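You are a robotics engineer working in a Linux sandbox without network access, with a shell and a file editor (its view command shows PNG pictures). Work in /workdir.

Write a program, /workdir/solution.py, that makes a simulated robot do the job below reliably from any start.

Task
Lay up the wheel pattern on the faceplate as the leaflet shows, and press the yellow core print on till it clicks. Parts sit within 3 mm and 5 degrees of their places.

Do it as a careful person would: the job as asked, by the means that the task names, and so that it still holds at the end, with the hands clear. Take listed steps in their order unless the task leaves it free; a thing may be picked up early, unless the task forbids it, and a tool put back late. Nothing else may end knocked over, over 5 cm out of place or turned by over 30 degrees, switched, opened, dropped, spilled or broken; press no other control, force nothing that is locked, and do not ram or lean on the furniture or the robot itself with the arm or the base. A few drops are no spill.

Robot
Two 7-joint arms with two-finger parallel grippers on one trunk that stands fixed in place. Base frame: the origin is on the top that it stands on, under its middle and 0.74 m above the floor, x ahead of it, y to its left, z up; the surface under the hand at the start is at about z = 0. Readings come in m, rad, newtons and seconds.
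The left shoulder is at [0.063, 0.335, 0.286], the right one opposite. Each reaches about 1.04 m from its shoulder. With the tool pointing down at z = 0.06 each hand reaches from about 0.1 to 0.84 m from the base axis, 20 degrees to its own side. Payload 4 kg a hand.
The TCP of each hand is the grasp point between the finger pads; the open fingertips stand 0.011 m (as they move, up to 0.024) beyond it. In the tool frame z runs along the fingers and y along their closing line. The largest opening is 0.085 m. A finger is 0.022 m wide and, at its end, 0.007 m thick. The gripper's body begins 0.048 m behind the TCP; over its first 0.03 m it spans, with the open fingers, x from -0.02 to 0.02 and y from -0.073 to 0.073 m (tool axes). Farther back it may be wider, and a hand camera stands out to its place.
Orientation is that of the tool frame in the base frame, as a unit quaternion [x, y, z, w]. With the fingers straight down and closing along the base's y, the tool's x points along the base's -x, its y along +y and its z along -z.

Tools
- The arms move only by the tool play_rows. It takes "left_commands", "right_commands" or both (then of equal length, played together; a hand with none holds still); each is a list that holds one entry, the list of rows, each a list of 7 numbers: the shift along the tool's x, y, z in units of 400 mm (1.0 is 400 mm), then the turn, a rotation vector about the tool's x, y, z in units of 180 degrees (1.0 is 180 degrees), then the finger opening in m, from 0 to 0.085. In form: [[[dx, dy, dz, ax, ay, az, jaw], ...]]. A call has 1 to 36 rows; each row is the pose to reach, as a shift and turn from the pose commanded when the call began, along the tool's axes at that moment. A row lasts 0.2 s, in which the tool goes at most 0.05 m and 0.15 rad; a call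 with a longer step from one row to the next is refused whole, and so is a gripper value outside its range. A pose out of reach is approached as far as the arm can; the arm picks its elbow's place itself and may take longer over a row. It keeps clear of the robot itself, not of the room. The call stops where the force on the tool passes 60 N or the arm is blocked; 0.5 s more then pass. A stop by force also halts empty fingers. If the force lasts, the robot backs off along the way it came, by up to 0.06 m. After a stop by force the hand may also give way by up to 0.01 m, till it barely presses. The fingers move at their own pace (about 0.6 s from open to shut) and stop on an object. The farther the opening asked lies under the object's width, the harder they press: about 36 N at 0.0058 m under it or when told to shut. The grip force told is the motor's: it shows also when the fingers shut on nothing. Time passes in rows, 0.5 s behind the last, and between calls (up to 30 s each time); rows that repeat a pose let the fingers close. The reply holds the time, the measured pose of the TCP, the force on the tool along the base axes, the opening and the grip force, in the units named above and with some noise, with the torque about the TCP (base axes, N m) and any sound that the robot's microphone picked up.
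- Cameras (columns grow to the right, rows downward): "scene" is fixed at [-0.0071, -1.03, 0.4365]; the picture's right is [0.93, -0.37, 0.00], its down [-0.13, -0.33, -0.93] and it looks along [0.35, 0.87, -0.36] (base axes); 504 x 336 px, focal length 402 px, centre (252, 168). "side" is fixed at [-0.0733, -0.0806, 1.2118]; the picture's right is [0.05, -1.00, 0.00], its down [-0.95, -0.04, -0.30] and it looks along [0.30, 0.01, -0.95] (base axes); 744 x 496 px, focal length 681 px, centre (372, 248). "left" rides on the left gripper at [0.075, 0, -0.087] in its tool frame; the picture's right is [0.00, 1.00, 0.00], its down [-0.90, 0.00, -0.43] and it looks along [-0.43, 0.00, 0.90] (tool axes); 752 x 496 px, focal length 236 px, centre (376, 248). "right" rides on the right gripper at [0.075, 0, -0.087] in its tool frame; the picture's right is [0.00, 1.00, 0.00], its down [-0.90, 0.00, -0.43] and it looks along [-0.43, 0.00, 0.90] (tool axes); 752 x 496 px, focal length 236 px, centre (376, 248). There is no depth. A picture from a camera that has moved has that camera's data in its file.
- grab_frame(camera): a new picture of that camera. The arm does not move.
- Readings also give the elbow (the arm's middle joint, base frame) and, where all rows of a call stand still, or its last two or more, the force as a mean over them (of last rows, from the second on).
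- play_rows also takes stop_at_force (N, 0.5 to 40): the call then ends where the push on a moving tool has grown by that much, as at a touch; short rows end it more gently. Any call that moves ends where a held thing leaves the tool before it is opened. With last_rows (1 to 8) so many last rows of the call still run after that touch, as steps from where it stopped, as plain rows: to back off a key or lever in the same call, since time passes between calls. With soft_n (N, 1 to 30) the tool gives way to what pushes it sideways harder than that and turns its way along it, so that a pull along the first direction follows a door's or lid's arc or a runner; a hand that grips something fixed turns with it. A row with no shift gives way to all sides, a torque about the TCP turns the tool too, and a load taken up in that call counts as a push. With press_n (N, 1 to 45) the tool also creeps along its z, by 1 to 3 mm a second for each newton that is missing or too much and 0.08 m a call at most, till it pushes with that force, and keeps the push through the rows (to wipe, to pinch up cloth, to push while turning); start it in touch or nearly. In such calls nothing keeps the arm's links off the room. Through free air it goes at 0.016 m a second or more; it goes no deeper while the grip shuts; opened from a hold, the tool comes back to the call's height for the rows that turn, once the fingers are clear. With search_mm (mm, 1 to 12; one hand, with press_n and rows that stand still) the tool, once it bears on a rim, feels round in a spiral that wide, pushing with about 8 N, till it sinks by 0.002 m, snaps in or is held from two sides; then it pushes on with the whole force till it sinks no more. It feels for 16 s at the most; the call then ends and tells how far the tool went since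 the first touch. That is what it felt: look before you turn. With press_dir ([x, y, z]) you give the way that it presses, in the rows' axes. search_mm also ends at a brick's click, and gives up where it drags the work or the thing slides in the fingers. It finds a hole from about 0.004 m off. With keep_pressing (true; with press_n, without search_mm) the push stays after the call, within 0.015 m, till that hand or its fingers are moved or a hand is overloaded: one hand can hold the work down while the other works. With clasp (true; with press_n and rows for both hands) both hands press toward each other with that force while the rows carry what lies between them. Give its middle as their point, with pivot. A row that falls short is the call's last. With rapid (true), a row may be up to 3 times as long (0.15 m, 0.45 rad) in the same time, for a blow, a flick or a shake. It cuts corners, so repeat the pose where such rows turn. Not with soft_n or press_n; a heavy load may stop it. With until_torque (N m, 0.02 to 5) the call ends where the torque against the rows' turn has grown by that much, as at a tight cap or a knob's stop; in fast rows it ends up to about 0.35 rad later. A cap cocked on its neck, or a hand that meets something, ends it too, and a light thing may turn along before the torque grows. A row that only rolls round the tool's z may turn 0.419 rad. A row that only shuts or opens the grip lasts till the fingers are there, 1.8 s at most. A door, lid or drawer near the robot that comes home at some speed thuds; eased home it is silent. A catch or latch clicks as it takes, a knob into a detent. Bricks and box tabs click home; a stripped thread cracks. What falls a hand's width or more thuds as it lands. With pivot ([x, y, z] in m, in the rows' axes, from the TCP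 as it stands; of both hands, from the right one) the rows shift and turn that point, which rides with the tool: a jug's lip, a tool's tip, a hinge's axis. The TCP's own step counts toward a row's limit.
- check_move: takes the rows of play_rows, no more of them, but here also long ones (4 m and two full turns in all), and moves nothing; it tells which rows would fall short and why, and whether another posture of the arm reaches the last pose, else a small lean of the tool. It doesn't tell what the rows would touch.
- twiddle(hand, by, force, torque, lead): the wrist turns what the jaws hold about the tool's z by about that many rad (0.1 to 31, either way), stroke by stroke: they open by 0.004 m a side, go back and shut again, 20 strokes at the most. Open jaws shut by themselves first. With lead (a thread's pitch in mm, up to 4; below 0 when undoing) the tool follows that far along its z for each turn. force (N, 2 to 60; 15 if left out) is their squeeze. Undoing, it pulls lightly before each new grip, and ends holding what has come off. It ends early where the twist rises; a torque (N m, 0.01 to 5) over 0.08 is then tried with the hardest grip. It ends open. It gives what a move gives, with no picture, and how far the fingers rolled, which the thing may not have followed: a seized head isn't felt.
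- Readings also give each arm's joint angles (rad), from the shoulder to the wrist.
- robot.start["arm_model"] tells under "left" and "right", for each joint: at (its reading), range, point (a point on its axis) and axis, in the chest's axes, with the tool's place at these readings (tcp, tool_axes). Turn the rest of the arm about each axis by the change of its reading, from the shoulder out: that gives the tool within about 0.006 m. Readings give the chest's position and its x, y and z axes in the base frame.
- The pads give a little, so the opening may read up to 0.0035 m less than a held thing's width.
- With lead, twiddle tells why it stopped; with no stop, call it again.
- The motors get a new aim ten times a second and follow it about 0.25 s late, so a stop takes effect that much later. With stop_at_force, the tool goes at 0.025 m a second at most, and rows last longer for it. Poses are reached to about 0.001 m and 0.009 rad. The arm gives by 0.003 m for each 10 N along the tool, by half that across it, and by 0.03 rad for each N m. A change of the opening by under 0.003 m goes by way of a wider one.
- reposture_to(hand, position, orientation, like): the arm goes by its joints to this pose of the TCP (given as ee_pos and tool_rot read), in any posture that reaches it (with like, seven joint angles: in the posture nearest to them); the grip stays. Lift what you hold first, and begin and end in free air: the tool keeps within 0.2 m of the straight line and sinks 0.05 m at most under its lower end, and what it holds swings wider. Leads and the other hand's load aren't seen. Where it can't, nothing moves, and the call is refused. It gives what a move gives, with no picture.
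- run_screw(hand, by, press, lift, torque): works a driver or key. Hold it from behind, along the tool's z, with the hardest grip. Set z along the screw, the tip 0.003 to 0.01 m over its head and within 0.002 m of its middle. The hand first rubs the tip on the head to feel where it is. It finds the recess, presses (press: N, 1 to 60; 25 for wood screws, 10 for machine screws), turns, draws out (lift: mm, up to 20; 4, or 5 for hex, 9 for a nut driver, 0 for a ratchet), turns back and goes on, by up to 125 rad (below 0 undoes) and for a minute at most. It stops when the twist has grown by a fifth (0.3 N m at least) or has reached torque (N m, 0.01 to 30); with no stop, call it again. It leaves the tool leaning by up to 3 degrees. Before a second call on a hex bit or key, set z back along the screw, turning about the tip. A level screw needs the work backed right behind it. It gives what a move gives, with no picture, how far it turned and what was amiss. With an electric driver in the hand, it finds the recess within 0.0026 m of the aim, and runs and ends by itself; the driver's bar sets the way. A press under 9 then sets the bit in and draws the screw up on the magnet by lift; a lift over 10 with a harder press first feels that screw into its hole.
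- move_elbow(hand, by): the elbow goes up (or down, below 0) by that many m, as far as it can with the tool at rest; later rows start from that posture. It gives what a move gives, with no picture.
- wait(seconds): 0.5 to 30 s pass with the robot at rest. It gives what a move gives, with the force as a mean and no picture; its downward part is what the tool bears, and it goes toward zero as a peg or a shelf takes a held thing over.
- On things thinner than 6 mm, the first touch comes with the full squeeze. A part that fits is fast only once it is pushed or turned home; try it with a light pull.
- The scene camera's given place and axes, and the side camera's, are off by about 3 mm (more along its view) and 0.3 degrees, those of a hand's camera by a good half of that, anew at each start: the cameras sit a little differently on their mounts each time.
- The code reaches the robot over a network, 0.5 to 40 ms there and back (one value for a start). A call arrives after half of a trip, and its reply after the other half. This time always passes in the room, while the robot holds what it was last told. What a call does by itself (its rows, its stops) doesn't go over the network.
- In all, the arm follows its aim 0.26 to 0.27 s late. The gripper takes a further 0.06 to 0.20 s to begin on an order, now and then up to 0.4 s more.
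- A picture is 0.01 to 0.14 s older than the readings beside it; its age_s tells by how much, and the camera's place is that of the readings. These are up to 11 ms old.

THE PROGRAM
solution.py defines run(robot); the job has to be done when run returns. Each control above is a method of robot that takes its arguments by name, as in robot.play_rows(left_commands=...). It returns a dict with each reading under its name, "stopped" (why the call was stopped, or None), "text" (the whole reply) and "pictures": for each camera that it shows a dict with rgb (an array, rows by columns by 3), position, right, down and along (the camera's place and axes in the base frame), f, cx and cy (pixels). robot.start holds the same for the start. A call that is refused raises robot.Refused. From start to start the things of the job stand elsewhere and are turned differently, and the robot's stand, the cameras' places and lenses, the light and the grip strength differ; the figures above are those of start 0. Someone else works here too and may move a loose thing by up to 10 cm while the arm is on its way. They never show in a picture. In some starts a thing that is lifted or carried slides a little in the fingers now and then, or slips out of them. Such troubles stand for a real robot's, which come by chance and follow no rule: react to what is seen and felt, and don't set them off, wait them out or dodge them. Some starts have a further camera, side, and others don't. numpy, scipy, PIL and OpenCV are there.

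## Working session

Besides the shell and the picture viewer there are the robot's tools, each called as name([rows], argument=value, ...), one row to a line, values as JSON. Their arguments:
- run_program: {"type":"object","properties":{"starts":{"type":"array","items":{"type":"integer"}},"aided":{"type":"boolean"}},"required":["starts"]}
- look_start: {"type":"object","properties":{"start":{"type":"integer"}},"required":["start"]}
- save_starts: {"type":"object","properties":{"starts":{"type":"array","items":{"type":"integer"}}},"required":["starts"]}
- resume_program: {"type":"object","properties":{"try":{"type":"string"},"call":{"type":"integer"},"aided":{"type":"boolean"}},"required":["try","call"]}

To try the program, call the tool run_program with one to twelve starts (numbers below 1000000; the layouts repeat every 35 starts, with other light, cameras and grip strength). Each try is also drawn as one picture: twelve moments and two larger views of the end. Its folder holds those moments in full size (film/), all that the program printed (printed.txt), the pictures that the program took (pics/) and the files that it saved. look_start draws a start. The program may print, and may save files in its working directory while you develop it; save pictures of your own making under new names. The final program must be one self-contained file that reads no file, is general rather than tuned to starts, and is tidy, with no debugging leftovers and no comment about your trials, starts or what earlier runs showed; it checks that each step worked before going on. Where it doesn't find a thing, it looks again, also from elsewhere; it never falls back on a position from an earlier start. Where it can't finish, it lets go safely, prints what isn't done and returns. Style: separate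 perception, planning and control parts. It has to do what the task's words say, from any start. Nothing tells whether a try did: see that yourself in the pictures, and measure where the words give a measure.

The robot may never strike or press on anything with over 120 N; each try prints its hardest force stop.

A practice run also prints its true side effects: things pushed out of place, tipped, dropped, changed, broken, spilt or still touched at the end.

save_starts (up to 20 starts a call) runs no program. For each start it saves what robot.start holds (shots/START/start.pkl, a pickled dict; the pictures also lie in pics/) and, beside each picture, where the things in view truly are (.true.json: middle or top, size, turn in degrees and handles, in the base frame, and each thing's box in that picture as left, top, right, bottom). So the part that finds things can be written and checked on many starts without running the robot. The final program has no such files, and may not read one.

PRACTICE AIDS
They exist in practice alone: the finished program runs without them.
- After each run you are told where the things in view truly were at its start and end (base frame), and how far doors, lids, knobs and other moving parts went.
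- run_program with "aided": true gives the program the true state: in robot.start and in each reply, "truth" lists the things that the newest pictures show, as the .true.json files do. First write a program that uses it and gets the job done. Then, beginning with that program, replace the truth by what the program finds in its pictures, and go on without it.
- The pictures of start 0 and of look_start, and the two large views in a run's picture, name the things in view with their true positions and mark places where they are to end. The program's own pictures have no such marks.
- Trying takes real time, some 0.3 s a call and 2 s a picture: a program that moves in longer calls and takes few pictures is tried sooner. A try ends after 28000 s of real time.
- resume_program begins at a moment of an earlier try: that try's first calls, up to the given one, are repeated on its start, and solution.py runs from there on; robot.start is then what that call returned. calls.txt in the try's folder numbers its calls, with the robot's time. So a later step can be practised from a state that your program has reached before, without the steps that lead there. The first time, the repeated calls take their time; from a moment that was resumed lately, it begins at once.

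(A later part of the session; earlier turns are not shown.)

```bash
cd /workdir && sed -n 1,420p solution.py
```

```text
"""Lay up the wheel pattern on the faceplate and press the core print on.

The order is the leaflet's: low hub, four notched pine segments, spoke cross in their notches,
four mahogany segments with their joints over the spokes, tall hub, core print.

The file has five parts: dimensions, perception, planning, control and the job itself.
Lengths are in metres and angles in radians. A pose is a 4 x 4 matrix in the base frame.
"""
import functools
import itertools
from collections import Counter
from dataclasses import dataclass, field, replace

import cv2
import numpy as np
from scipy.ndimage import gaussian_filter, gaussian_filter1d, map_coordinates, maximum_filter1d
from scipy.spatial.transform import Rotation

# ======================================================================================
# Frames and dimensions
# ======================================================================================

PI = np.pi
UP = np.array([0.0, 0.0, 1.0])


def turn(vector):
    """Rotation matrix of a rotation vector."""
    return cv2.Rodrigues(np.asarray(vector, float))[0]


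def turn_vector(rotation):
    return Rotation.from_matrix(rotation).as_rotvec()


def frame(position=(0, 0, 0), rotation=np.eye(3)):
    pose = np.eye(4)
    pose[:3, :3], pose[:3, 3] = rotation, position
    return pose


def level_frame(x, y, z, yaw=0.0):
    return frame((x, y, z), turn((0, 0, yaw)))


def inverse(pose):
    return frame(-pose[:3, :3].T @ pose[:3, 3], pose[:3, :3].T)


def place(pose, points):
    """Points given in the pose's own frame, in its parent frame."""
    return np.asarray(points) @ pose[:3, :3].T + pose[:3, 3]


def nudged(pose, step):
    """The pose shifted by step[:3] and turned about its origin by step[3:], in the parent's axes."""
    return frame(pose[:3, 3] + step[:3], turn(step[3:]) @ pose[:3, :3])


def difference(pose, reference):
    """The step that nudges the reference onto the pose."""
    return np.r_[pose[:3, 3] - reference[:3, 3], turn_vector(pose[:3, :3] @ reference[:3, :3].T)]


def raised(pose, height):
    """A pose, or a stack of poses, moved straight up."""
    return pose + height * np.outer((0, 0, 1, 0), (0, 0, 0, 1))


def wrap(angle):
    return (angle + PI) % (2 * PI) - PI


def yaw_of(pose):
    return np.arctan2(pose[1, 0], pose[0, 0])


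def tilt_of(pose):
    return np.arccos(np.clip(pose[2, 2], -1, 1))


def norm(vectors):
    return np.sqrt(np.einsum("...i,...i", vectors, vectors))


def arc(radius, angles, centre=(0.0, 0.0)):
    return np.stack([np.cos(angles), np.sin(angles)], -1) * radius + centre


def at_height(points, z):
    return np.concatenate([points, np.broadcast_to(z, points.shape[:-1])[..., None]], -1)


def circle(radius, centre=(0.0, 0.0), count=96):
    return arc(radius, np.linspace(0, 2 * PI, count, endpoint=False), centre)


def along_outline(outline, spacing, corner_gap=0.0):
    """Evenly spaced points on an anticlockwise outline, with their outward normals."""
    closed = np.vstack([outline, outline[:1]])
    run = np.r_[0, np.cumsum(norm(np.diff(closed, axis=0)))]
    count = max(int(run[-1] / spacing), 14)
    stations = (np.arange(count) + 0.5) * run[-1] / count

    def at(distance):
        return np.column_stack([np.interp(distance % run[-1], run, axis) for axis in closed.T])

    gap = max(corner_gap, 1e-4)
    points, behind, ahead = at(stations), at(stations - gap), at(stations + gap)
    tangents = (ahead - behind) / norm(ahead - behind)[:, None]
    smooth = norm(ahead - behind) > 1.97 * gap if corner_gap else np.full(count, True)
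    return points[smooth], np.column_stack([tangents[:, 1], -tangents[:, 0]])[smooth]


def prism_distance(sideways, upward):
    """Signed distance to a prism, from the signed distances to its wall and to its caps."""
    return np.hypot(np.maximum(sideways, 0), np.maximum(upward, 0)) + np.minimum(np.maximum(sideways, upward), 0)


class Shape:
    """An upright part. Its frame lies in its underside; a round part may narrow toward its top."""

    CELL, EXTENT = 0.0005, 0.13

    def __init__(self, outline, height, holes=(), top_outline=None, radii=None, blind=False):
        self.outline, self.height, self.holes, self.radii = outline, height, holes, radii
        self.blind = blind                                  # the holes open only in the underside
        self.reach = norm(outline).max()
        self.middle = np.r_[(outline.min(0) + outline.max(0)) / 2, height / 2]
        self.flip = frame((0, 0, height), turn((PI, 0, 0)))                 # turns it upside down in its place
        self.reversible = top_outline is None
        size = int(2 * self.EXTENT / self.CELL) + 1
        filled = np.zeros((size, size), np.uint8)
        cv2.fillPoly(filled, [np.int32(16 * (outline[:, ::-1] + self.EXTENT) / self.CELL)], 1, shift=4)
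        self._wall_distance = self.CELL * (cv2.distanceTransform(1 - filled, cv2.DIST_L2, 5)
                                           - cv2.distanceTransform(filled, cv2.DIST_L2, 5))
        top_outline = outline if top_outline is None else top_outline
        self.rims = self._rims(top_outline)
        self.corners = np.vstack([at_height(along_outline(outline, 0.007)[0], 0.0),
                                  at_height(along_outline(top_outline, 0.007)[0], height)])
        inner, normals = along_outline(top_outline, 0.006, 0.004)
        inner = inner - 0.004 * normals
        self.face = np.array([p for p in inner if all(norm(p - c) > r + 0.003 for c, r in holes)])

    def _rims(self, top_outline):
        """Points on the edges of both faces: place, wall normal, face normal (+-1), is a hole's."""
        rims = []
        for outline, z, face in ((top_outline, self.height, 1.0), (self.outline, 0.0, -1.0)):
            points, normals = along_outline(outline, 0.002 if self.radii else 0.003, 0.0015)
            rims.append((at_height(points, z), at_height(normals, 0.0), face, False))
            for centre, radius in () if self.blind and z else self.holes:
                normals = circle(1.0, count=20)
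                rims.append((at_height(centre + radius * normals, z), at_height(-normals, 0.0), face, True))
        return [np.concatenate([np.broadcast_to(rim[k], rim[0].shape if k < 2 else len(rim[0])) for rim in rims])
                for k in range(4)]

    def wall_distance(self, points):
        """Signed distance to the outline, for points in the part's frame."""
        near = np.clip(points[..., :2], -self.EXTENT, self.EXTENT)
        cells = np.rint((near + self.EXTENT) / self.CELL).astype(int)
        return self._wall_distance[cells[..., 0], cells[..., 1]] + norm(points[..., :2] - near)

    def distance(self, points):
        sideways = self.wall_distance(points)
        if self.radii:
            sideways = sideways + (self.radii[0] - self.radii[1]) * np.clip(points[..., 2] / self.height, 0, 1)
        return prism_distance(sideways, np.abs(points[..., 2] - self.height / 2) - self.height / 2)


PLATE_RADIUS, PLATE_TOP = 0.1175, 0.028
PIN_CIRCLE, PIN_RADIUS, PIN_TOP = 0.086, 0.004, PLATE_TOP + 0.044
POST_RADIUS, POST_TOP = 0.006, PLATE_TOP + 0.062            # the centre pin
PINS = [(p, PIN_RADIUS, PIN_TOP) for p in arc(PIN_CIRCLE, PI / 8 + PI / 4 * np.arange(8))]
PINS.append((np.zeros(2), POST_RADIUS, POST_TOP))
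RING_INNER, RING_OUTER, COURSE = 0.068, 0.104, 0.024
RING_CENTRE = np.array([-PIN_CIRCLE, 0.0])                  # in a segment's frame
LEAFLET_WIDTH, LEAFLET_HEIGHT, LEAFLET_RUN, LEAFLET_DEPTH = 0.42, 0.265, 0.155, 0.2
PLANKS_HEIGHT = 0.055


def segment_shape(notched):
    """A quarter ring whose frame is at the middle of its centre line, x pointing outward."""
    outer_end, inner_end = PI / 4 - 0.0007 / RING_OUTER, PI / 4 - 0.0007 / RING_INNER
    outer = arc(RING_OUTER, np.linspace(-outer_end, outer_end, 60), RING_CENTRE)
    inner = arc(RING_INNER, np.linspace(inner_end, -inner_end, 60), RING_CENTRE)
    top = None
    if notched:
        half = 0.0097
        mouth = np.sqrt(RING_INNER ** 2 - half ** 2)
        notch = np.array([(mouth, half), (0.0803, half), (0.0803, -half), (mouth, -half)]) + RING_CENTRE
        top = np.vstack([outer, inner[inner[:, 1] > half], notch, inner[inner[:, 1] < -half]])
    holes = [(centre, 0.0046) for centre in arc(PIN_CIRCLE, np.array([-PI / 8, PI / 8]), RING_CENTRE)]
    return Shape(np.vstack([outer, inner]), COURSE, holes, top)


def cross_shape():
    arm = np.array([(0.0198, -0.0086), (0.079, -0.0086), (0.079, 0.0086), (0.0198, 0.0086)])
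    outline = np.vstack([arm @ turn((0, 0, k * PI / 2))[:2, :2].T for k in range(4)])
    return Shape(outline, 0.012, [(np.zeros(2), 0.0067)])


def round_shape(foot_radius, top_radius, height, bore, blind=False):
    top = circle(top_radius) if top_radius < foot_radius else None
    return Shape(circle(foot_radius), height, [(np.zeros(2), bore)], top, (foot_radius, top_radius), blind)


BENCH, GREY, PINE, MAHOGANY, RED, YELLOW, OTHER, UNSEEN = range(8)      # colour classes


@dataclass(eq=False)
class Kind:
    name: str
    shape: Shape
    colour: int
    count: int
    level: float            # height of its underside over the faceplate, when laid
    symmetry: float         # the turn that leaves it the same; 0 for a round part
    seat_angles: tuple = (0.0,)


LOW_HUB = Kind("low hub", round_shape(0.0218, 0.0218, 0.012, 0.0063), RED, 1, 0.0, 0.0)
PINE_SEGMENT = Kind("pine segment", segment_shape(True), PINE, 4, 0.0, 2 * PI, (0, PI / 2, PI, -PI / 2))
CROSS = Kind("spoke cross", cross_shape(), GREY, 1, 0.012, PI / 2)
MAHOGANY_SEGMENT = Kind("mahogany segment", segment_shape(False), MAHOGANY, 4, COURSE, 2 * PI,
                        (PI / 4, 3 * PI / 4, -3 * PI / 4, -PI / 4))
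TALL_HUB = Kind("tall hub", round_shape(0.0218, 0.0218, 0.024, 0.0063), RED, 1, COURSE, 0.0)
CORE_PRINT = Kind("core print", round_shape(0.016, 0.014, 0.028, 0.0063, blind=True), YELLOW, 1, 2 * COURSE, 0.0)
LEAFLET_ORDER = (LOW_HUB, PINE_SEGMENT, CROSS, MAHOGANY_SEGMENT, TALL_HUB, CORE_PRINT)
SEGMENTS = (PINE_SEGMENT, MAHOGANY_SEGMENT)


@dataclass(eq=False)
class Part:
    kind: Kind
    pose: np.ndarray
    doubt: float = np.inf   # how much of the bench one pixel covered when it was seen

    @property
    def middle(self):
        return place(self.pose, self.kind.shape.middle)

    @property
    def flat(self):
        """Whether it lies flat on the bench."""
        return tilt_of(self.pose) < 0.01 and abs(self.pose[2, 3]) < 0.0005

    def distance(self, points):
        return self.kind.shape.distance(place(inverse(self.pose), points))

    def same_poses(self):
        """The poses in which the part would look as it does now."""
        shape, step = self.kind.shape, self.kind.symmetry or PI / 12
        ways_up = [self.pose] + [self.pose @ shape.flip] * bool(shape.reversible and tilt_of(self.pose) > PI / 4)
        return [pose @ level_frame(0, 0, 0, yaw) for pose in ways_up for yaw in np.arange(0, 2 * PI - 1e-6, step)]

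    def same_pose_nearest(self, reference):
        pose = min(self.same_poses(), key=lambda pose: norm(difference(pose, reference)[3:]))
        return pose if self.kind.symmetry else pose @ level_frame(0, 0, 0, yaw_of(inverse(pose) @ reference))

    def lies_at(self, pose):
        """Whether the part has this pose, as far as pictures can tell."""
        error = difference(self.same_pose_nearest(pose), pose)
        return norm(error[:2]) < 0.003 and abs(error[2]) < 0.0045 and norm(error[3:]) < 0.07


FULL_OPENING, FINGER_WIDTH = 0.085, 0.022
FINGERS_DOWN = np.diag([1.0, -1.0, -1.0])                   # the tool's x along the base's x
CAMERA_MOUNT = frame((0.075, 0.0, -0.0872), turn((0, -np.radians(25.5), 0)) @ turn((0, 0, PI / 2)))


def fingertip_reach(opening):
    """How far the fingertips stand beyond the TCP."""
    return np.interp(opening, (0, 0.02, 0.036, 0.05, 0.065, 0.085), (0.0242, 0.0242, 0.023, 0.0211, 0.0177, 0.011))


def tool_pose(position, yaw, lean=(0.0, 0.0)):
    """Fingers down, the camera's side toward yaw, then leaned about the tool's own x and y."""
    return frame(position, turn((0, 0, yaw)) @ FINGERS_DOWN @ turn((lean[0], lean[1], 0)))


def yaw_and_lean(pose):
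    """The inverse of tool_pose."""
    rotation = pose[:3, :3] @ FINGERS_DOWN
    yaw = np.arctan2(rotation[1, 0] - rotation[0, 1], rotation[0, 0] + rotation[1, 1])
    return yaw, turn_vector(FINGERS_DOWN @ turn((0, 0, -yaw)) @ pose[:3, :3])[:2]


@dataclass
class Scene:
    """What is known about the bench."""
    shoulders: dict
    plate: np.ndarray = None
    leaflet: np.ndarray = None                      # at the middle of its lower edge, x pointing behind it
    bench: np.ndarray = None                        # its least and its greatest x and y; a wall stands behind it
    planks: list = field(default_factory=list)      # (pose, half length, half width)
    loose: list = field(default_factory=list)
    laid: list = field(default_factory=list)

    def still_to_lay(self, kind):
        return kind.count - sum(part.kind is kind for part in self.laid)

    def loose_of(self, kind):
        return [part for part in self.loose if part.kind is kind]

    def forget(self, part):
        self.loose = [other for other in self.loose if other is not part]

    def plate_distance(self, points):
        x, y, _ = np.moveaxis(place(inverse(self.plate), points), -1, 0)
        radius, bearing, z = np.hypot(x, y), np.arctan2(y, x) % (PI / 4) - PI / 8, points[..., 2]
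        to_pin = np.hypot(radius * np.cos(bearing) - PIN_CIRCLE, radius * np.sin(bearing))
        return np.minimum.reduce([prism_distance(radius - PLATE_RADIUS, z - PLATE_TOP),
                                  prism_distance(radius - POST_RADIUS, z - POST_TOP),
                                  prism_distance(to_pin - PIN_RADIUS, z - PIN_TOP)])

    def leaflet_distance(self, points):
        x, y, z = np.moveaxis(place(inverse(self.leaflet), points), -1, 0)
        before_card = (z * LEAFLET_RUN - x * LEAFLET_HEIGHT) / np.hypot(LEAFLET_RUN, LEAFLET_HEIGHT)
        profile = np.maximum.reduce([before_card, z - LEAFLET_HEIGHT, x - LEAFLET_DEPTH]) - 0.004
        return prism_distance(profile, np.abs(y) - LEAFLET_WIDTH / 2 - 0.004)

    def robot_distance(self, points):
        """Distance to the camera mast with its foot and to the arms' columns."""
        x, y, z = np.moveaxis(points, -1, 0)
        nearest = np.minimum.reduce([
            prism_distance(np.hypot(x, y) - 0.05, z - 0.1),
            prism_distance(np.maximum(np.abs(x + 0.02) - 0.095, np.abs(y) - 0.028), z - 0.112),
            np.hypot(x + 0.27 * np.maximum(z - 0.1, 0), y) - 0.025])
        for shoulder in self.shoulders.values():
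            radius = np.interp(z, (0.17, 0.24), (0.05, 0.072))
            nearest = np.minimum(nearest, norm(points[..., :2] - shoulder[:2]) - radius)
        return nearest

    def distance(self, points, ignore=()):
        """Distance from each point to the nearest thing on or behind the bench."""
        nearest = np.minimum.reduce([self.bench[1, 0] - points[..., 0], self.robot_distance(points),
                                     self.leaflet_distance(points)])
        low = points[..., 2] < POST_TOP + 0.06
        points = points[low]
        if len(points):
            gaps = [self.plate_distance(points)]
            for pose, length, width in self.planks:
                x, y, z = place(inverse(pose), points).T
                gaps.append(prism_distance(np.maximum(np.abs(x) - length, np.abs(y) - width), z - PLANKS_HEIGHT))
            gaps = np.min(gaps, 0)
            for part in self.loose + self.laid:
                close = norm(points - part.middle) < part.kind.shape.reach + 0.06
                if part not in ignore and close.any():
                    gaps[close] = np.minimum(gaps[close], part.distance(points[close]))
            nearest[low] = np.minimum(nearest[low], gaps)
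        return nearest




# ======================================================================================
# Perception
# ======================================================================================

WORK_AREA = np.array([(-0.12, -1.0), (0.9, 1.0)])           # the part of the bench plane that is searched
CLEAR_FIT = 0.87                                            # the share of confirmed edges that leaves no doubt


class Eye:
    """A hand camera: its mount, its colour cast, and where its own arm finds the faceplate."""

    def __init__(self):
        self.mount = CAMERA_MOUNT
        self.bench_tint = None
        self.plate = None


class View:
    """A picture from a hand camera, with the tool's pose and the colour class of each pixel."""

    def __init__(self, picture, eye, opening):
        self.eye, self.focal = eye, picture["f"]
        self.centre = np.array([picture["cx"], picture["cy"]]) - 0.5
        self.rgb = np.asarray(picture["rgb"], np.float32)
        left, _, right = np.linalg.svd(np.column_stack([picture[axis] for axis in ("right", "down", "along")]))
        self.tool = frame(picture["position"], left @ right) @ inverse(CAMERA_MOUNT)
        self.gripper = self._gripper_mask(opening)
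        logs = np.log(cv2.GaussianBlur(self.rgb, (0, 0), 0.8) + 4)
        tint = logs[..., :2] - logs[..., 1:]
        if eye.bench_tint is None:
            eye.bench_tint = self._bench_tint(tint)
        self.classes = self._classify(tint - eye.bench_tint)
        brightness = logs.mean(2)
        self.pale = brightness > np.median(np.r_[brightness[self.classes == BENCH], 0]) + 0.3

    @property
    def camera(self):
        return self.tool @ self.eye.mount

    @property
    def position(self):
        return self.camera[:3, 3]

    def project(self, points):
        local = place(inverse(self.camera), points)
        return self.centre + self.focal * local[..., :2] / np.maximum(local[..., 2:], 1e-3)

    def pixel_size(self, point):
        return norm(point - self.position) / self.focal

    def sample(self, image, pixels, outside):
        """The image's values at the nearest pixels."""
        u, v = np.moveaxis(np.rint(np.clip(pixels, -1, 9999)).astype(int), -1, 0)
        inside = (u >= 0) & (u < image.shape[1]) & (v >= 0) & (v < image.shape[0])
        return np.where(inside, image[np.where(inside, v, 0), np.where(inside, u, 0)], outside)

    def classes_at(self, points):
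        return self.sample(self.classes, self.project(points), UNSEEN)

    def silhouette(self, hulls, parts=()):
        """Mask of the pixels that these parts and the convex hulls of these point sets cover."""
        slices = [place(part.pose, at_height(part.kind.shape.outline, z))
                  for part in parts for z in np.linspace(0, part.kind.shape.height, 6)]
        mask = np.zeros(self.rgb.shape[:2], np.uint8)
        for k, points in enumerate([*slices, *hulls]):
```

run_program(starts=[25,26,27,28,29,30,31,32,33,34], aided=false)

```text
start 25: the program ran to its end; ended at 728 s after 418 calls; force stops 0; side effects: none; picture: runs/021_start25/film.png
truly, at the start (base frame, m): notched pine segment middle [0.19, 0.2, 0.012], turned -16.0 degrees; mahogany segment middle [0.195, -0.024, 0.012], turned -26.0 degrees; notched pine segment middle [0.311, 0.286, 0.012], turned -12.0 degrees; mahogany segment middle [0.133, -0.211, 0.012], turned 174.0 degrees; notched pine segment middle [0.405, 0.31, 0.012], turned 4.0 degrees; mahogany segment middle [0.324, -0.071, 0.012], turned 23.0 degrees; notched pine segment middle [0.496, 0.34, 0.012], turned -3.0 degrees; mahogany segment middle [0.545, -0.209, 0.012], turned 74.0 degrees; spoke cross middle [0.512, 0.576, 0.006], turned 124.0 degrees; low hub middle [0.262, -0.259, 0.006], turned -118.0 degrees; tall hub middle [0.495, -0.32, 0.012], turned -58.0 degrees; core print middle [0.368, -0.384, 0.014], turned -170.0 degrees; leaflet middle [0.644, 0.129, 0.133], turned -90.0 degrees
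truly, at the end (base frame, m): notched pine segment middle [0.35, 0.023, 0.04], turned -90.0 degrees; mahogany segment middle [0.405, 0.154, 0.064], turned 45.0 degrees; notched pine segment middle [0.35, 0.177, 0.04], turned 90.0 degrees; mahogany segment middle [0.404, 0.045, 0.064], turned -45.0 degrees; notched pine segment middle [0.427, 0.1, 0.04], turned 0.0 degrees; mahogany segment middle [0.296, 0.155, 0.064], turned 135.0 degrees; notched pine segment middle [0.273, 0.1, 0.04], turned 180.0 degrees; mahogany segment middle [0.296, 0.045, 0.064], turned -135.0 degrees; spoke cross middle [0.35, 0.099, 0.046], turned 90.0 degrees; low hub middle [0.349, 0.1, 0.034], turned -118.0 degrees; tall hub middle [0.35, 0.099, 0.064], turned -61.0 degrees; core print middle [0.35, 0.1, 0.09], turned -170.0 degrees

start 26: the program ran to its end; ended at 640 s after 358 calls; force stops 0; side effects: none; picture: runs/021_start26/film.png
truly, at the start (base frame, m): notched pine segment middle [0.214, 0.288, 0.012], turned -124.0 degrees; mahogany segment middle [0.442, -0.358, 0.012], turned 60.0 degrees; notched pine segment middle [0.138, 0.031, 0.012], turned 54.0 degrees; mahogany segment middle [0.31, -0.132, 0.012], turned 7.0 degrees; notched pine segment middle [0.377, 0.253, 0.012], turned -19.0 degrees; mahogany segment middle [0.407, -0.154, 0.012], turned -1.0 degrees; notched pine segment middle [0.492, 0.217, 0.012], turned 9.0 degrees; mahogany segment middle [0.491, -0.149, 0.012], turned 170.0 degrees; spoke cross middle [0.346, 0.484, 0.006], turned -177.0 degrees; low hub middle [0.227, -0.099, 0.006], turned -74.0 degrees; tall hub middle [0.249, -0.422, 0.012], turned -48.0 degrees; core print middle [0.612, -0.241, 0.014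], turned -107.0 degrees; leaflet middle [0.659, 0.05, 0.133], turned -90.0 degrees
truly, at the end (base frame, m): notched pine segment middle [0.273, 0.05, 0.04], turned 180.0 degrees; mahogany segment middle [0.296, 0.104, 0.064], turned 135.0 degrees; notched pine segment middle [0.35, -0.027, 0.04], turned -90.0 degrees; mahogany segment middle [0.404, 0.104, 0.064], turned 45.0 degrees; notched pine segment middle [0.427, 0.05, 0.04], turned 0.0 degrees; mahogany segment middle [0.404, -0.004, 0.064], turned -45.0 degrees; notched pine segment middle [0.35, 0.127, 0.04], turned 90.0 degrees; mahogany segment middle [0.295, -0.004, 0.064], turned -135.0 degrees; spoke cross middle [0.35, 0.05, 0.046], turned 180.0 degrees; low hub middle [0.35, 0.05, 0.034], turned -73.0 degrees; tall hub middle [0.35, 0.05, 0.064], turned 3.0 degrees; core print middle [0.35, 0.05, 0.09], turned -37.0 degrees

start 27: the program ran to its end; ended at 576 s after 329 calls; force stops 0; side effects: none; picture: runs/021_start27/film.png
truly, at the start (base frame, m): notched pine segment middle [0.081, 0.192, 0.012], turned -68.0 degrees; mahogany segment middle [0.163, -0.224, 0.012], turned 14.0 degrees; notched pine segment middle [0.232, 0.219, 0.012], turned 11.0 degrees; mahogany segment middle [0.379, -0.188, 0.012], turned 12.0 degrees; notched pine segment middle [0.378, 0.227, 0.012], turned -30.0 degrees; mahogany segment middle [0.133, 0.047, 0.012], turned 12.0 degrees; notched pine segment middle [0.496, 0.05, 0.012], turned 179.0 degrees; mahogany segment middle [0.468, -0.23, 0.012], turned -2.0 degrees; spoke cross middle [0.449, 0.464, 0.006], turned -80.0 degrees; low hub middle [0.436, -0.451, 0.006], turned -158.0 degrees; tall hub middle [0.467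, -0.362, 0.012], turned 74.0 degrees; core print middle [0.493, -0.086, 0.014], turned 89.0 degrees; leaflet middle [0.642, 0.009, 0.133], turned -89.0 degrees; mahogany plank middle [0.7, -0.512, 0.039], turned -92.0 degrees; mahogany plank middle [0.7, -0.52, 0.013], turned -87.0 degrees
truly, at the end (base frame, m): notched pine segment middle [0.273, 0.0, 0.04], turned -180.0 degrees; mahogany segment middle [0.296, 0.054, 0.064], turned 135.0 degrees; notched pine segment middle [0.427, -0.001, 0.04], turned 0.0 degrees; mahogany segment middle [0.404, 0.054, 0.064], turned 45.0 degrees; notched pine segment middle [0.35, -0.077, 0.04], turned -90.0 degrees; mahogany segment middle [0.296, -0.055, 0.064], turned -135.0 degrees; notched pine segment middle [0.35, 0.077, 0.04], turned 90.0 degrees; mahogany segment middle [0.405, -0.054, 0.064], turned -45.0 degrees; spoke cross middle [0.349, 0.0, 0.046], turned -90.0 degrees; low hub middle [0.35, -0.001, 0.034], turned -165.0 degrees; tall hub middle [0.349, 0.0, 0.064], turned 75.0 degrees; core print middle [0.35, 0.0, 0.09], turned 91.0 degrees

start 28: the program ran to its end; ended at 616 s after 368 calls; force stops 0; side effects: none; picture: runs/021_start28/film.png
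truly, at the start (base frame, m): notched pine segment middle [0.085, 0.136, 0.012], turned 92.0 degrees; mahogany segment middle [0.196, -0.125, 0.012], turned 134.0 degrees; notched pine segment middle [0.242, 0.264, 0.012], turned -16.0 degrees; mahogany segment middle [0.329, -0.095, 0.012], turned -1.0 degrees; notched pine segment middle [0.384, 0.313, 0.012], turned 13.0 degrees; mahogany segment middle [0.416, -0.121, 0.012], turned -6.0 degrees; notched pine segment middle [0.487, 0.353, 0.012], turned 2.0 degrees; mahogany segment middle [0.545, -0.198, 0.012], turned -80.0 degrees; spoke cross middle [0.291, 0.614, 0.006], turned 58.0 degrees; low hub middle [0.447, -0.335, 0.006], turned -108.0 degrees; tall hub middle [0.31, -0.206, 0.012], turned 0.0 degrees; core print middle [0.451, 0.013, 0.014], turned -87.0 degrees; leaflet middle [0.643, 0.106, 0.133], turned -86.0 degrees
truly, at the end (base frame, m): notched pine segment middle [0.273, 0.099, 0.04], turned 180.0 degrees; mahogany segment middle [0.296, 0.154, 0.064], turned 135.0 degrees; notched pine segment middle [0.35, 0.023, 0.04], turned -90.0 degrees; mahogany segment middle [0.405, 0.154, 0.064], turned 45.0 degrees; notched pine segment middle [0.351, 0.177, 0.04], turned 90.0 degrees; mahogany segment middle [0.404, 0.045, 0.064], turned -45.0 degrees; notched pine segment middle [0.427, 0.1, 0.04], turned 0.0 degrees; mahogany segment middle [0.296, 0.045, 0.064], turned -135.0 degrees; spoke cross middle [0.351, 0.099, 0.046], turned 0.0 degrees; low hub middle [0.351, 0.1, 0.034], turned -113.0 degrees; tall hub middle [0.35, 0.1, 0.064], turned -1.0 degrees; core print middle [0.35, 0.1, 0.09], turned -82.0 degrees

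start 29: the program ran to its end; ended at 595 s after 351 calls; force stops 0; side effects: none; picture: runs/021_start29/film.png
truly, at the start (base frame, m): notched pine segment middle [0.192, 0.432, 0.012], turned 70.0 degrees; mahogany segment middle [0.163, -0.109, 0.012], turned -75.0 degrees; notched pine segment middle [0.382, 0.39, 0.012], turned -13.0 degrees; mahogany segment middle [0.306, -0.047, 0.012], turned 12.0 degrees; notched pine segment middle [0.503, 0.198, 0.012], turned -174.0 degrees; mahogany segment middle [0.395, 0.0, 0.012], turned 178.0 degrees; notched pine segment middle [0.501, 0.423, 0.012], turned 12.0 degrees; mahogany segment middle [0.48, 0.008, 0.012], turned -1.0 degrees; spoke cross middle [0.286, 0.613, 0.006], turned -10.0 degrees; low hub middle [0.253, -0.221, 0.006], turned -1.0 degrees; tall hub middle [0.423, -0.195, 0.012], turned 25.0 degrees; core print middle [0.645, -0.07, 0.014], turned 51.0 degrees; leaflet middle [0.659, 0.2, 0.133], turned -90.0 degrees
truly, at the end (base frame, m): notched pine segment middle [0.35, 0.277, 0.04], turned 90.0 degrees; mahogany segment middle [0.295, 0.254, 0.064], turned 135.0 degrees; notched pine segment middle [0.351, 0.124, 0.04], turned -90.0 degrees; mahogany segment middle [0.404, 0.254, 0.064], turned 45.0 degrees; notched pine segment middle [0.273, 0.2, 0.04], turned -180.0 degrees; mahogany segment middle [0.296, 0.145, 0.064], turned -135.0 degrees; notched pine segment middle [0.427, 0.2, 0.04], turned 0.0 degrees; mahogany segment middle [0.404, 0.146, 0.064], turned -45.0 degrees; spoke cross middle [0.35, 0.2, 0.046], turned 0.0 degrees; low hub middle [0.349, 0.2, 0.034], turned -2.0 degrees; tall hub middle [0.349, 0.2, 0.064], turned 26.0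 degrees; core print middle [0.35, 0.2, 0.09], turned 50.0 degrees

start 30: the program ran to its end; ended at 614 s after 340 calls; force stops 0; side effects: none; picture: runs/021_start30/film.png
truly, at the start (base frame, m): notched pine segment middle [0.121, 0.164, 0.012], turned 122.0 degrees; mahogany segment middle [0.108, -0.135, 0.012], turned -76.0 degrees; notched pine segment middle [0.251, 0.256, 0.012], turned 8.0 degrees; mahogany segment middle [0.303, -0.204, 0.012], turned -28.0 degrees; notched pine segment middle [0.349, 0.229, 0.012], turned -13.0 degrees; mahogany segment middle [0.407, -0.228, 0.012], turned 1.0 degrees; notched pine segment middle [0.484, 0.126, 0.012], turned 15.0 degrees; mahogany segment middle [0.497, -0.186, 0.012], turned -9.0 degrees; spoke cross middle [0.308, 0.493, 0.006], turned 46.0 degrees; low hub middle [0.324, -0.359, 0.006], turned -21.0 degrees; tall hub middle [0.508, -0.363, 0.012], turned 150.0 degrees; core print middle [0.199, -0.322, 0.014], turned 115.0 degrees; leaflet middle [0.662, 0.077, 0.133], turned -90.0 degrees
truly, at the end (base frame, m): notched pine segment middle [0.273, 0.0, 0.04], turned 180.0 degrees; mahogany segment middle [0.296, 0.054, 0.064], turned 135.0 degrees; notched pine segment middle [0.427, 0.0, 0.04], turned 0.0 degrees; mahogany segment middle [0.404, 0.054, 0.064], turned 45.0 degrees; notched pine segment middle [0.351, -0.076, 0.04], turned -90.0 degrees; mahogany segment middle [0.296, -0.055, 0.064], turned -135.0 degrees; notched pine segment middle [0.35, 0.077, 0.04], turned 90.0 degrees; mahogany segment middle [0.405, -0.054, 0.064], turned -45.0 degrees; spoke cross middle [0.35, -0.001, 0.046], turned 0.0 degrees; low hub middle [0.35, -0.001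, 0.034], turned -21.0 degrees; tall hub middle [0.35, 0.0, 0.064], turned 152.0 degrees; core print middle [0.35, 0.0, 0.09], turned 114.0 degrees

start 31: the program ran to its end; ended at 690 s after 374 calls; force stops 0; side effects: none; picture: runs/021_start31/film.png
truly, at the start (base frame, m): notched pine segment middle [0.156, 0.277, 0.012], turned 6.0 degrees; mahogany segment middle [0.445, -0.303, 0.012], turned 92.0 degrees; notched pine segment middle [0.293, 0.241, 0.012], turned 25.0 degrees; mahogany segment middle [0.202, -0.135, 0.012], turned -72.0 degrees; notched pine segment middle [0.405, 0.296, 0.012], turned 3.0 degrees; mahogany segment middle [0.361, -0.141, 0.012], turned 1.0 degrees; notched pine segment middle [0.488, 0.276, 0.012], turned 0.0 degrees; mahogany segment middle [0.459, -0.126, 0.012], turned 20.0 degrees; spoke cross middle [0.425, 0.526, 0.006], turned 171.0 degrees; low hub middle [0.286, -0.225, 0.006], turned -178.0 degrees; tall hub middle [0.217, -0.242, 0.012], turned -144.0 degrees; core print middle [0.321, -0.304, 0.014], turned 63.0 degrees; leaflet middle [0.634, 0.095, 0.133], turned -90.0 degrees
truly, at the end (base frame, m): notched pine segment middle [0.273, 0.05, 0.04], turned -180.0 degrees; mahogany segment middle [0.296, 0.105, 0.064], turned 135.0 degrees; notched pine segment middle [0.427, 0.05, 0.04], turned 0.0 degrees; mahogany segment middle [0.296, -0.005, 0.064], turned -135.0 degrees; notched pine segment middle [0.35, 0.127, 0.04], turned 90.0 degrees; mahogany segment middle [0.405, 0.104, 0.064], turned 45.0 degrees; notched pine segment middle [0.35, -0.027, 0.04], turned -90.0 degrees; mahogany segment middle [0.404, -0.004, 0.064], turned -45.0 degrees; spoke cross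 middle [0.35, 0.05, 0.046], turned 180.0 degrees; low hub middle [0.35, 0.05, 0.034], turned -178.0 degrees; tall hub middle [0.35, 0.049, 0.064], turned -153.0 degrees; core print middle [0.35, 0.05, 0.09], turned 64.0 degrees

start 32: the program ran to its end; ended at 557 s after 325 calls; force stops 0; side effects: none; picture: runs/021_start32/film.png
truly, at the start (base frame, m): notched pine segment middle [0.227, 0.445, 0.012], turned 66.0 degrees; mahogany segment middle [0.097, 0.176, 0.012], turned -62.0 degrees; notched pine segment middle [0.137, 0.594, 0.012], turned 102.0 degrees; mahogany segment middle [0.318, -0.081, 0.012], turned 5.0 degrees; notched pine segment middle [0.368, 0.557, 0.012], turned 2.0 degrees; mahogany segment middle [0.398, 0.099, 0.012], turned 10.0 degrees; notched pine segment middle [0.448, 0.562, 0.012], turned -3.0 degrees; mahogany segment middle [0.484, 0.048, 0.012], turned 0.0 degrees; spoke cross middle [0.402, 0.815, 0.006], turned -128.0 degrees; low hub middle [0.227, -0.049, 0.006], turned 12.0 degrees; tall hub middle [0.557, -0.139, 0.012], turned 121.0 degrees; core print middle [0.313, 0.055, 0.014], turned -100.0 degrees; leaflet middle [0.636, 0.298, 0.133], turned -93.0 degrees
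truly, at the end (base frame, m): notched pine segment middle [0.273, 0.3, 0.04], turned -180.0 degrees; mahogany segment middle [0.296, 0.354, 0.064], turned 135.0 degrees; notched pine segment middle [0.35, 0.377, 0.04], turned 90.0 degrees; mahogany segment middle [0.404, 0.354, 0.064], turned 45.0 degrees; notched pine segment middle [0.35, 0.223, 0.04], turned -90.0 degrees; mahogany segment middle [0.296, 0.246, 0.064], turned -135.0 degrees; notched pine segment middle [0.427, 0.3, 0.04], turned 0.0 degrees; mahogany segment middle [0.404, 0.245, 0.064], turned -45.0 degrees; spoke cross middle [0.35, 0.3, 0.046], turned -90.0 degrees; low hub middle [0.351, 0.3, 0.034], turned 6.0 degrees; tall hub middle [0.35, 0.3, 0.064], turned 121.0 degrees; core print middle [0.35, 0.3, 0.09], turned -101.0 degrees

start 33: the program ran to its end; ended at 595 s after 342 calls; force stops 0; side effects: none; picture: runs/021_start33/film.png
truly, at the start (base frame, m): notched pine segment middle [0.117, 0.155, 0.012], turned 80.0 degrees; mahogany segment middle [0.192, -0.07, 0.012], turned 50.0 degrees; notched pine segment middle [0.244, 0.257, 0.012], turned 0.0 degrees; mahogany segment middle [0.329, -0.124, 0.012], turned -2.0 degrees; notched pine segment middle [0.353, 0.313, 0.012], turned -16.0 degrees; mahogany segment middle [0.484, -0.026, 0.012], turned -5.0 degrees; notched pine segment middle [0.477, 0.219, 0.012], turned -169.0 degrees; mahogany segment middle [0.203, -0.245, 0.012], turned 165.0 degrees; spoke cross middle [0.211, 0.521, 0.006], turned -98.0 degrees; low hub middle [0.532, -0.2, 0.006], turned 180.0 degrees; tall hub middle [0.461, -0.152, 0.012], turned -119.0 degrees; core print middle [0.502, -0.258, 0.014], turned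 -39.0 degrees; leaflet middle [0.65, 0.119, 0.133], turned -91.0 degrees
truly, at the end (base frame, m): notched pine segment middle [0.35, 0.177, 0.04], turned 90.0 degrees; mahogany segment middle [0.404, 0.154, 0.064], turned 45.0 degrees; notched pine segment middle [0.427, 0.1, 0.04], turned 0.0 degrees; mahogany segment middle [0.404, 0.045, 0.064], turned -45.0 degrees; notched pine segment middle [0.351, 0.023, 0.04], turned -90.0 degrees; mahogany segment middle [0.295, 0.046, 0.064], turned -135.0 degrees; notched pine segment middle [0.273, 0.1, 0.04], turned 180.0 degrees; mahogany segment middle [0.295, 0.154, 0.064], turned 135.0 degrees; spoke cross middle [0.351, 0.1, 0.046], turned -90.0 degrees; low hub middle [0.35, 0.099, 0.034], turned 173.0 degrees; tall hub middle [0.35, 0.101, 0.064], turned -118.0 degrees; core print middle [0.35, 0.1, 0.09], turned -41.0 degrees

start 34: the program ran to its end; ended at 658 s after 382 calls; force stops 0; side effects: none; picture: runs/021_start34/film.png
truly, at the start (base frame, m): notched pine segment middle [0.137, -0.132, 0.012], turned -124.0 degrees; mahogany segment middle [0.091, -0.652, 0.012], turned -45.0 degrees; notched pine segment middle [0.303, -0.053, 0.012], turned -13.0 degrees; mahogany segment middle [0.262, -0.55, 0.012], turned 23.0 degrees; notched pine segment middle [0.399, -0.069, 0.012], turned 2.0 degrees; mahogany segment middle [0.388, -0.567, 0.012], turned -16.0 degrees; notched pine segment middle [0.484, -0.131, 0.012], turned 6.0 degrees; mahogany segment middle [0.487, -0.503, 0.012], turned 1.0 degrees; spoke cross middle [0.484, 0.159, 0.006], turned -108.0 degrees; low hub middle [0.168, -0.264, 0.006], turned -164.0 degrees; tall hub middle [0.623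, -0.61, 0.012], turned -26.0 degrees; core print middle [0.557, -0.669, 0.014], turned 165.0 degrees; leaflet middle [0.642, -0.316, 0.133], turned -93.0 degrees
truly, at the end (base frame, m): notched pine segment middle [0.273, -0.3, 0.04], turned 180.0 degrees; mahogany segment middle [0.296, -0.246, 0.064], turned 135.0 degrees; notched pine segment middle [0.35, -0.377, 0.04], turned -90.0 degrees; mahogany segment middle [0.405, -0.246, 0.064], turned 45.0 degrees; notched pine segment middle [0.35, -0.223, 0.04], turned 90.0 degrees; mahogany segment middle [0.404, -0.354, 0.064], turned -45.0 degrees; notched pine segment middle [0.427, -0.3, 0.04], turned 0.0 degrees; mahogany segment middle [0.295, -0.355, 0.064], turned -135.0 degrees; spoke cross middle [0.351, -0.3, 0.046], turned -90.0 degrees; low hub middle [0.349, -0.3, 0.034], turned -54.0 degrees; tall hub middle [0.349, -0.3, 0.064], turned 0.0 degrees; core print middle [0.35, -0.3, 0.09], turned 165.0 degrees; oval core middle [0.26, 0.95, 0.025], turned -90.0 degrees
```

```bash
cd /workdir/runs && ls 021_start25 && for s in 25 26 27 28 29 30 31 32 33 34; do echo "== $s"; cat 021_start$s/printed.txt; done; echo; sed -n 1,12p 021_start25/calls.txt | cut -c1-300
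```

```text
calls.txt
film
film.png
pics
printed.txt
solution.py
== 25
== 26
== 27
== 28
== 29
== 30
== 31
== 32
== 33
== 34

1 4.8 s play_rows
2 8.4 s reposture_to
3 13.5 s play_rows
4 18.7 s play_rows
5 18.7 s grab_frame
6 21.7 s play_rows
7 21.7 s grab_frame
8 24.8 s play_rows
9 24.8 s grab_frame
10 30.0 s play_rows
11 30.0 s grab_frame
12 33.1 s play_rows
```

View /workdir/runs/021_start25/film.png

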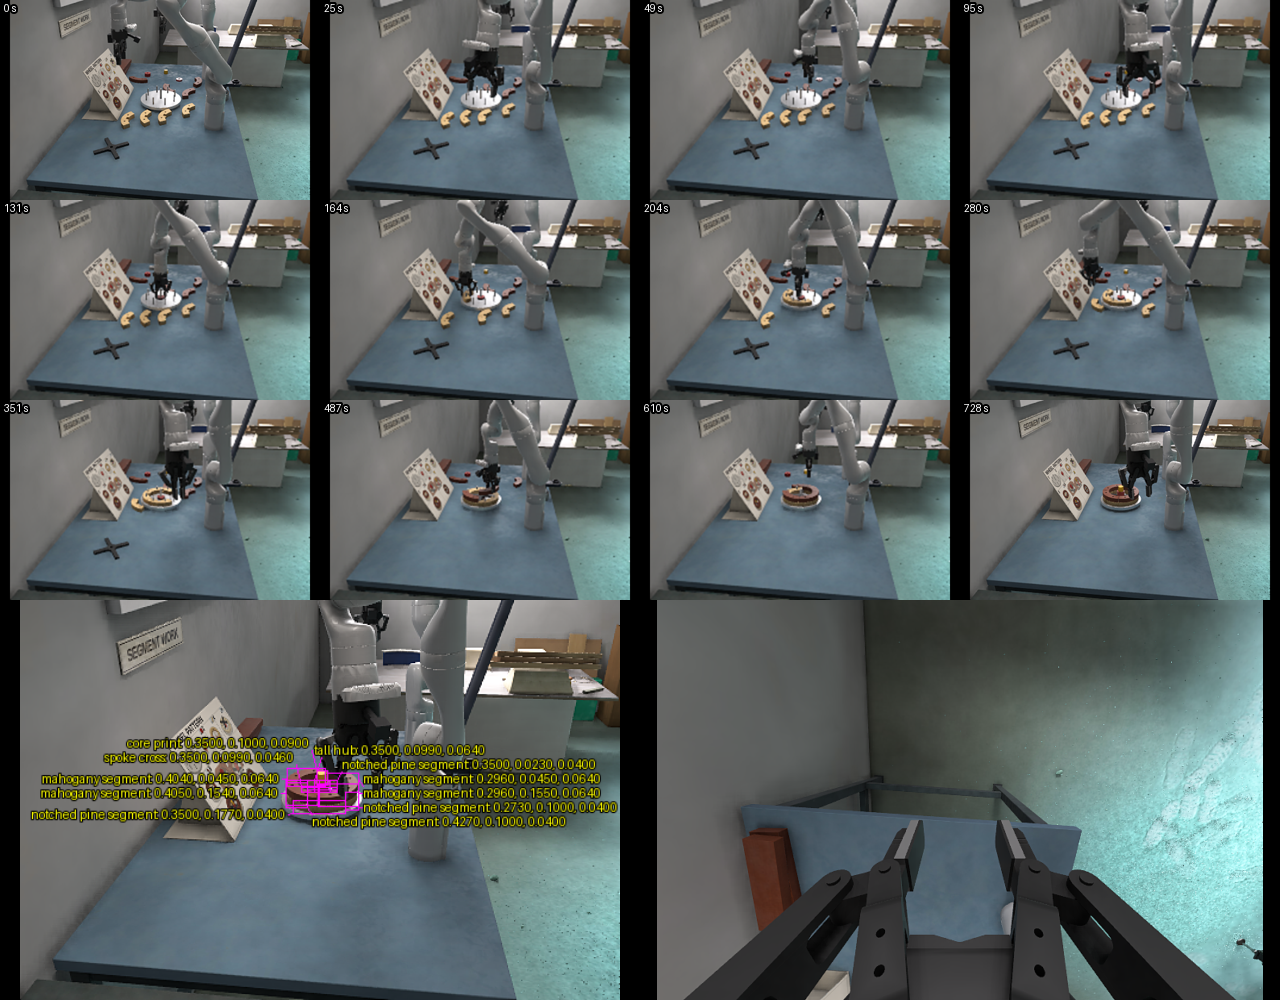

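```bash
cd /workdir/runs && ls 021_start25/film; ls 021_start25/pics | wc -l; ls 021_start25/pics | tail -12; awk '{print $4}' 021_start25/calls.txt | sort | uniq -c; grep -v "play_rows$\|grab_frame$\|reposture_to$\|wait$" 021_start25/calls.txt | head -30
```

```text
00_0s.png
01_25s.png
02_49s.png
03_95s.png
04_131s.png
05_164s.png
06_204s.png
07_280s.png
08_351s.png
09_487s.png
10_610s.png
11_728s.png
136
418_right.json
418_right.png
425_right.json
425_right.png
436_right.json
436_right.png
442_right.json
442_right.png
449_right.json
449_right.png
460_right.json
460_right.png
    100 check_move
     64 grab_frame
    247 play_rows
      7 reposture_to
16 37.0 s check_move
19 43.5 s check_move
22 46.8 s check_move
25 50.6 s check_move
28 59.9 s check_move
32 68.5 s check_move
35 71.2 s check_move
38 82.8 s check_move
39 82.8 s check_move
41 84.4 s check_move
44 90.0 s check_move
46 94.7 s check_move
47 94.8 s check_move
49 96.1 s check_move
57 113.9 s check_move
60 119.4 s check_move
68 138.6 s check_move
69 138.6 s check_move
71 139.9 s check_move
78 150.2 s check_move
81 153.7 s check_move
92 172.3 s check_move
93 172.3 s check_move
95 173.5 s check_move
102 183.3 s check_move
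105 187.9 s check_move
115 205.5 s check_move
116 205.6 s check_move
118 206.7 s check_move
125 218.2 s check_move
```

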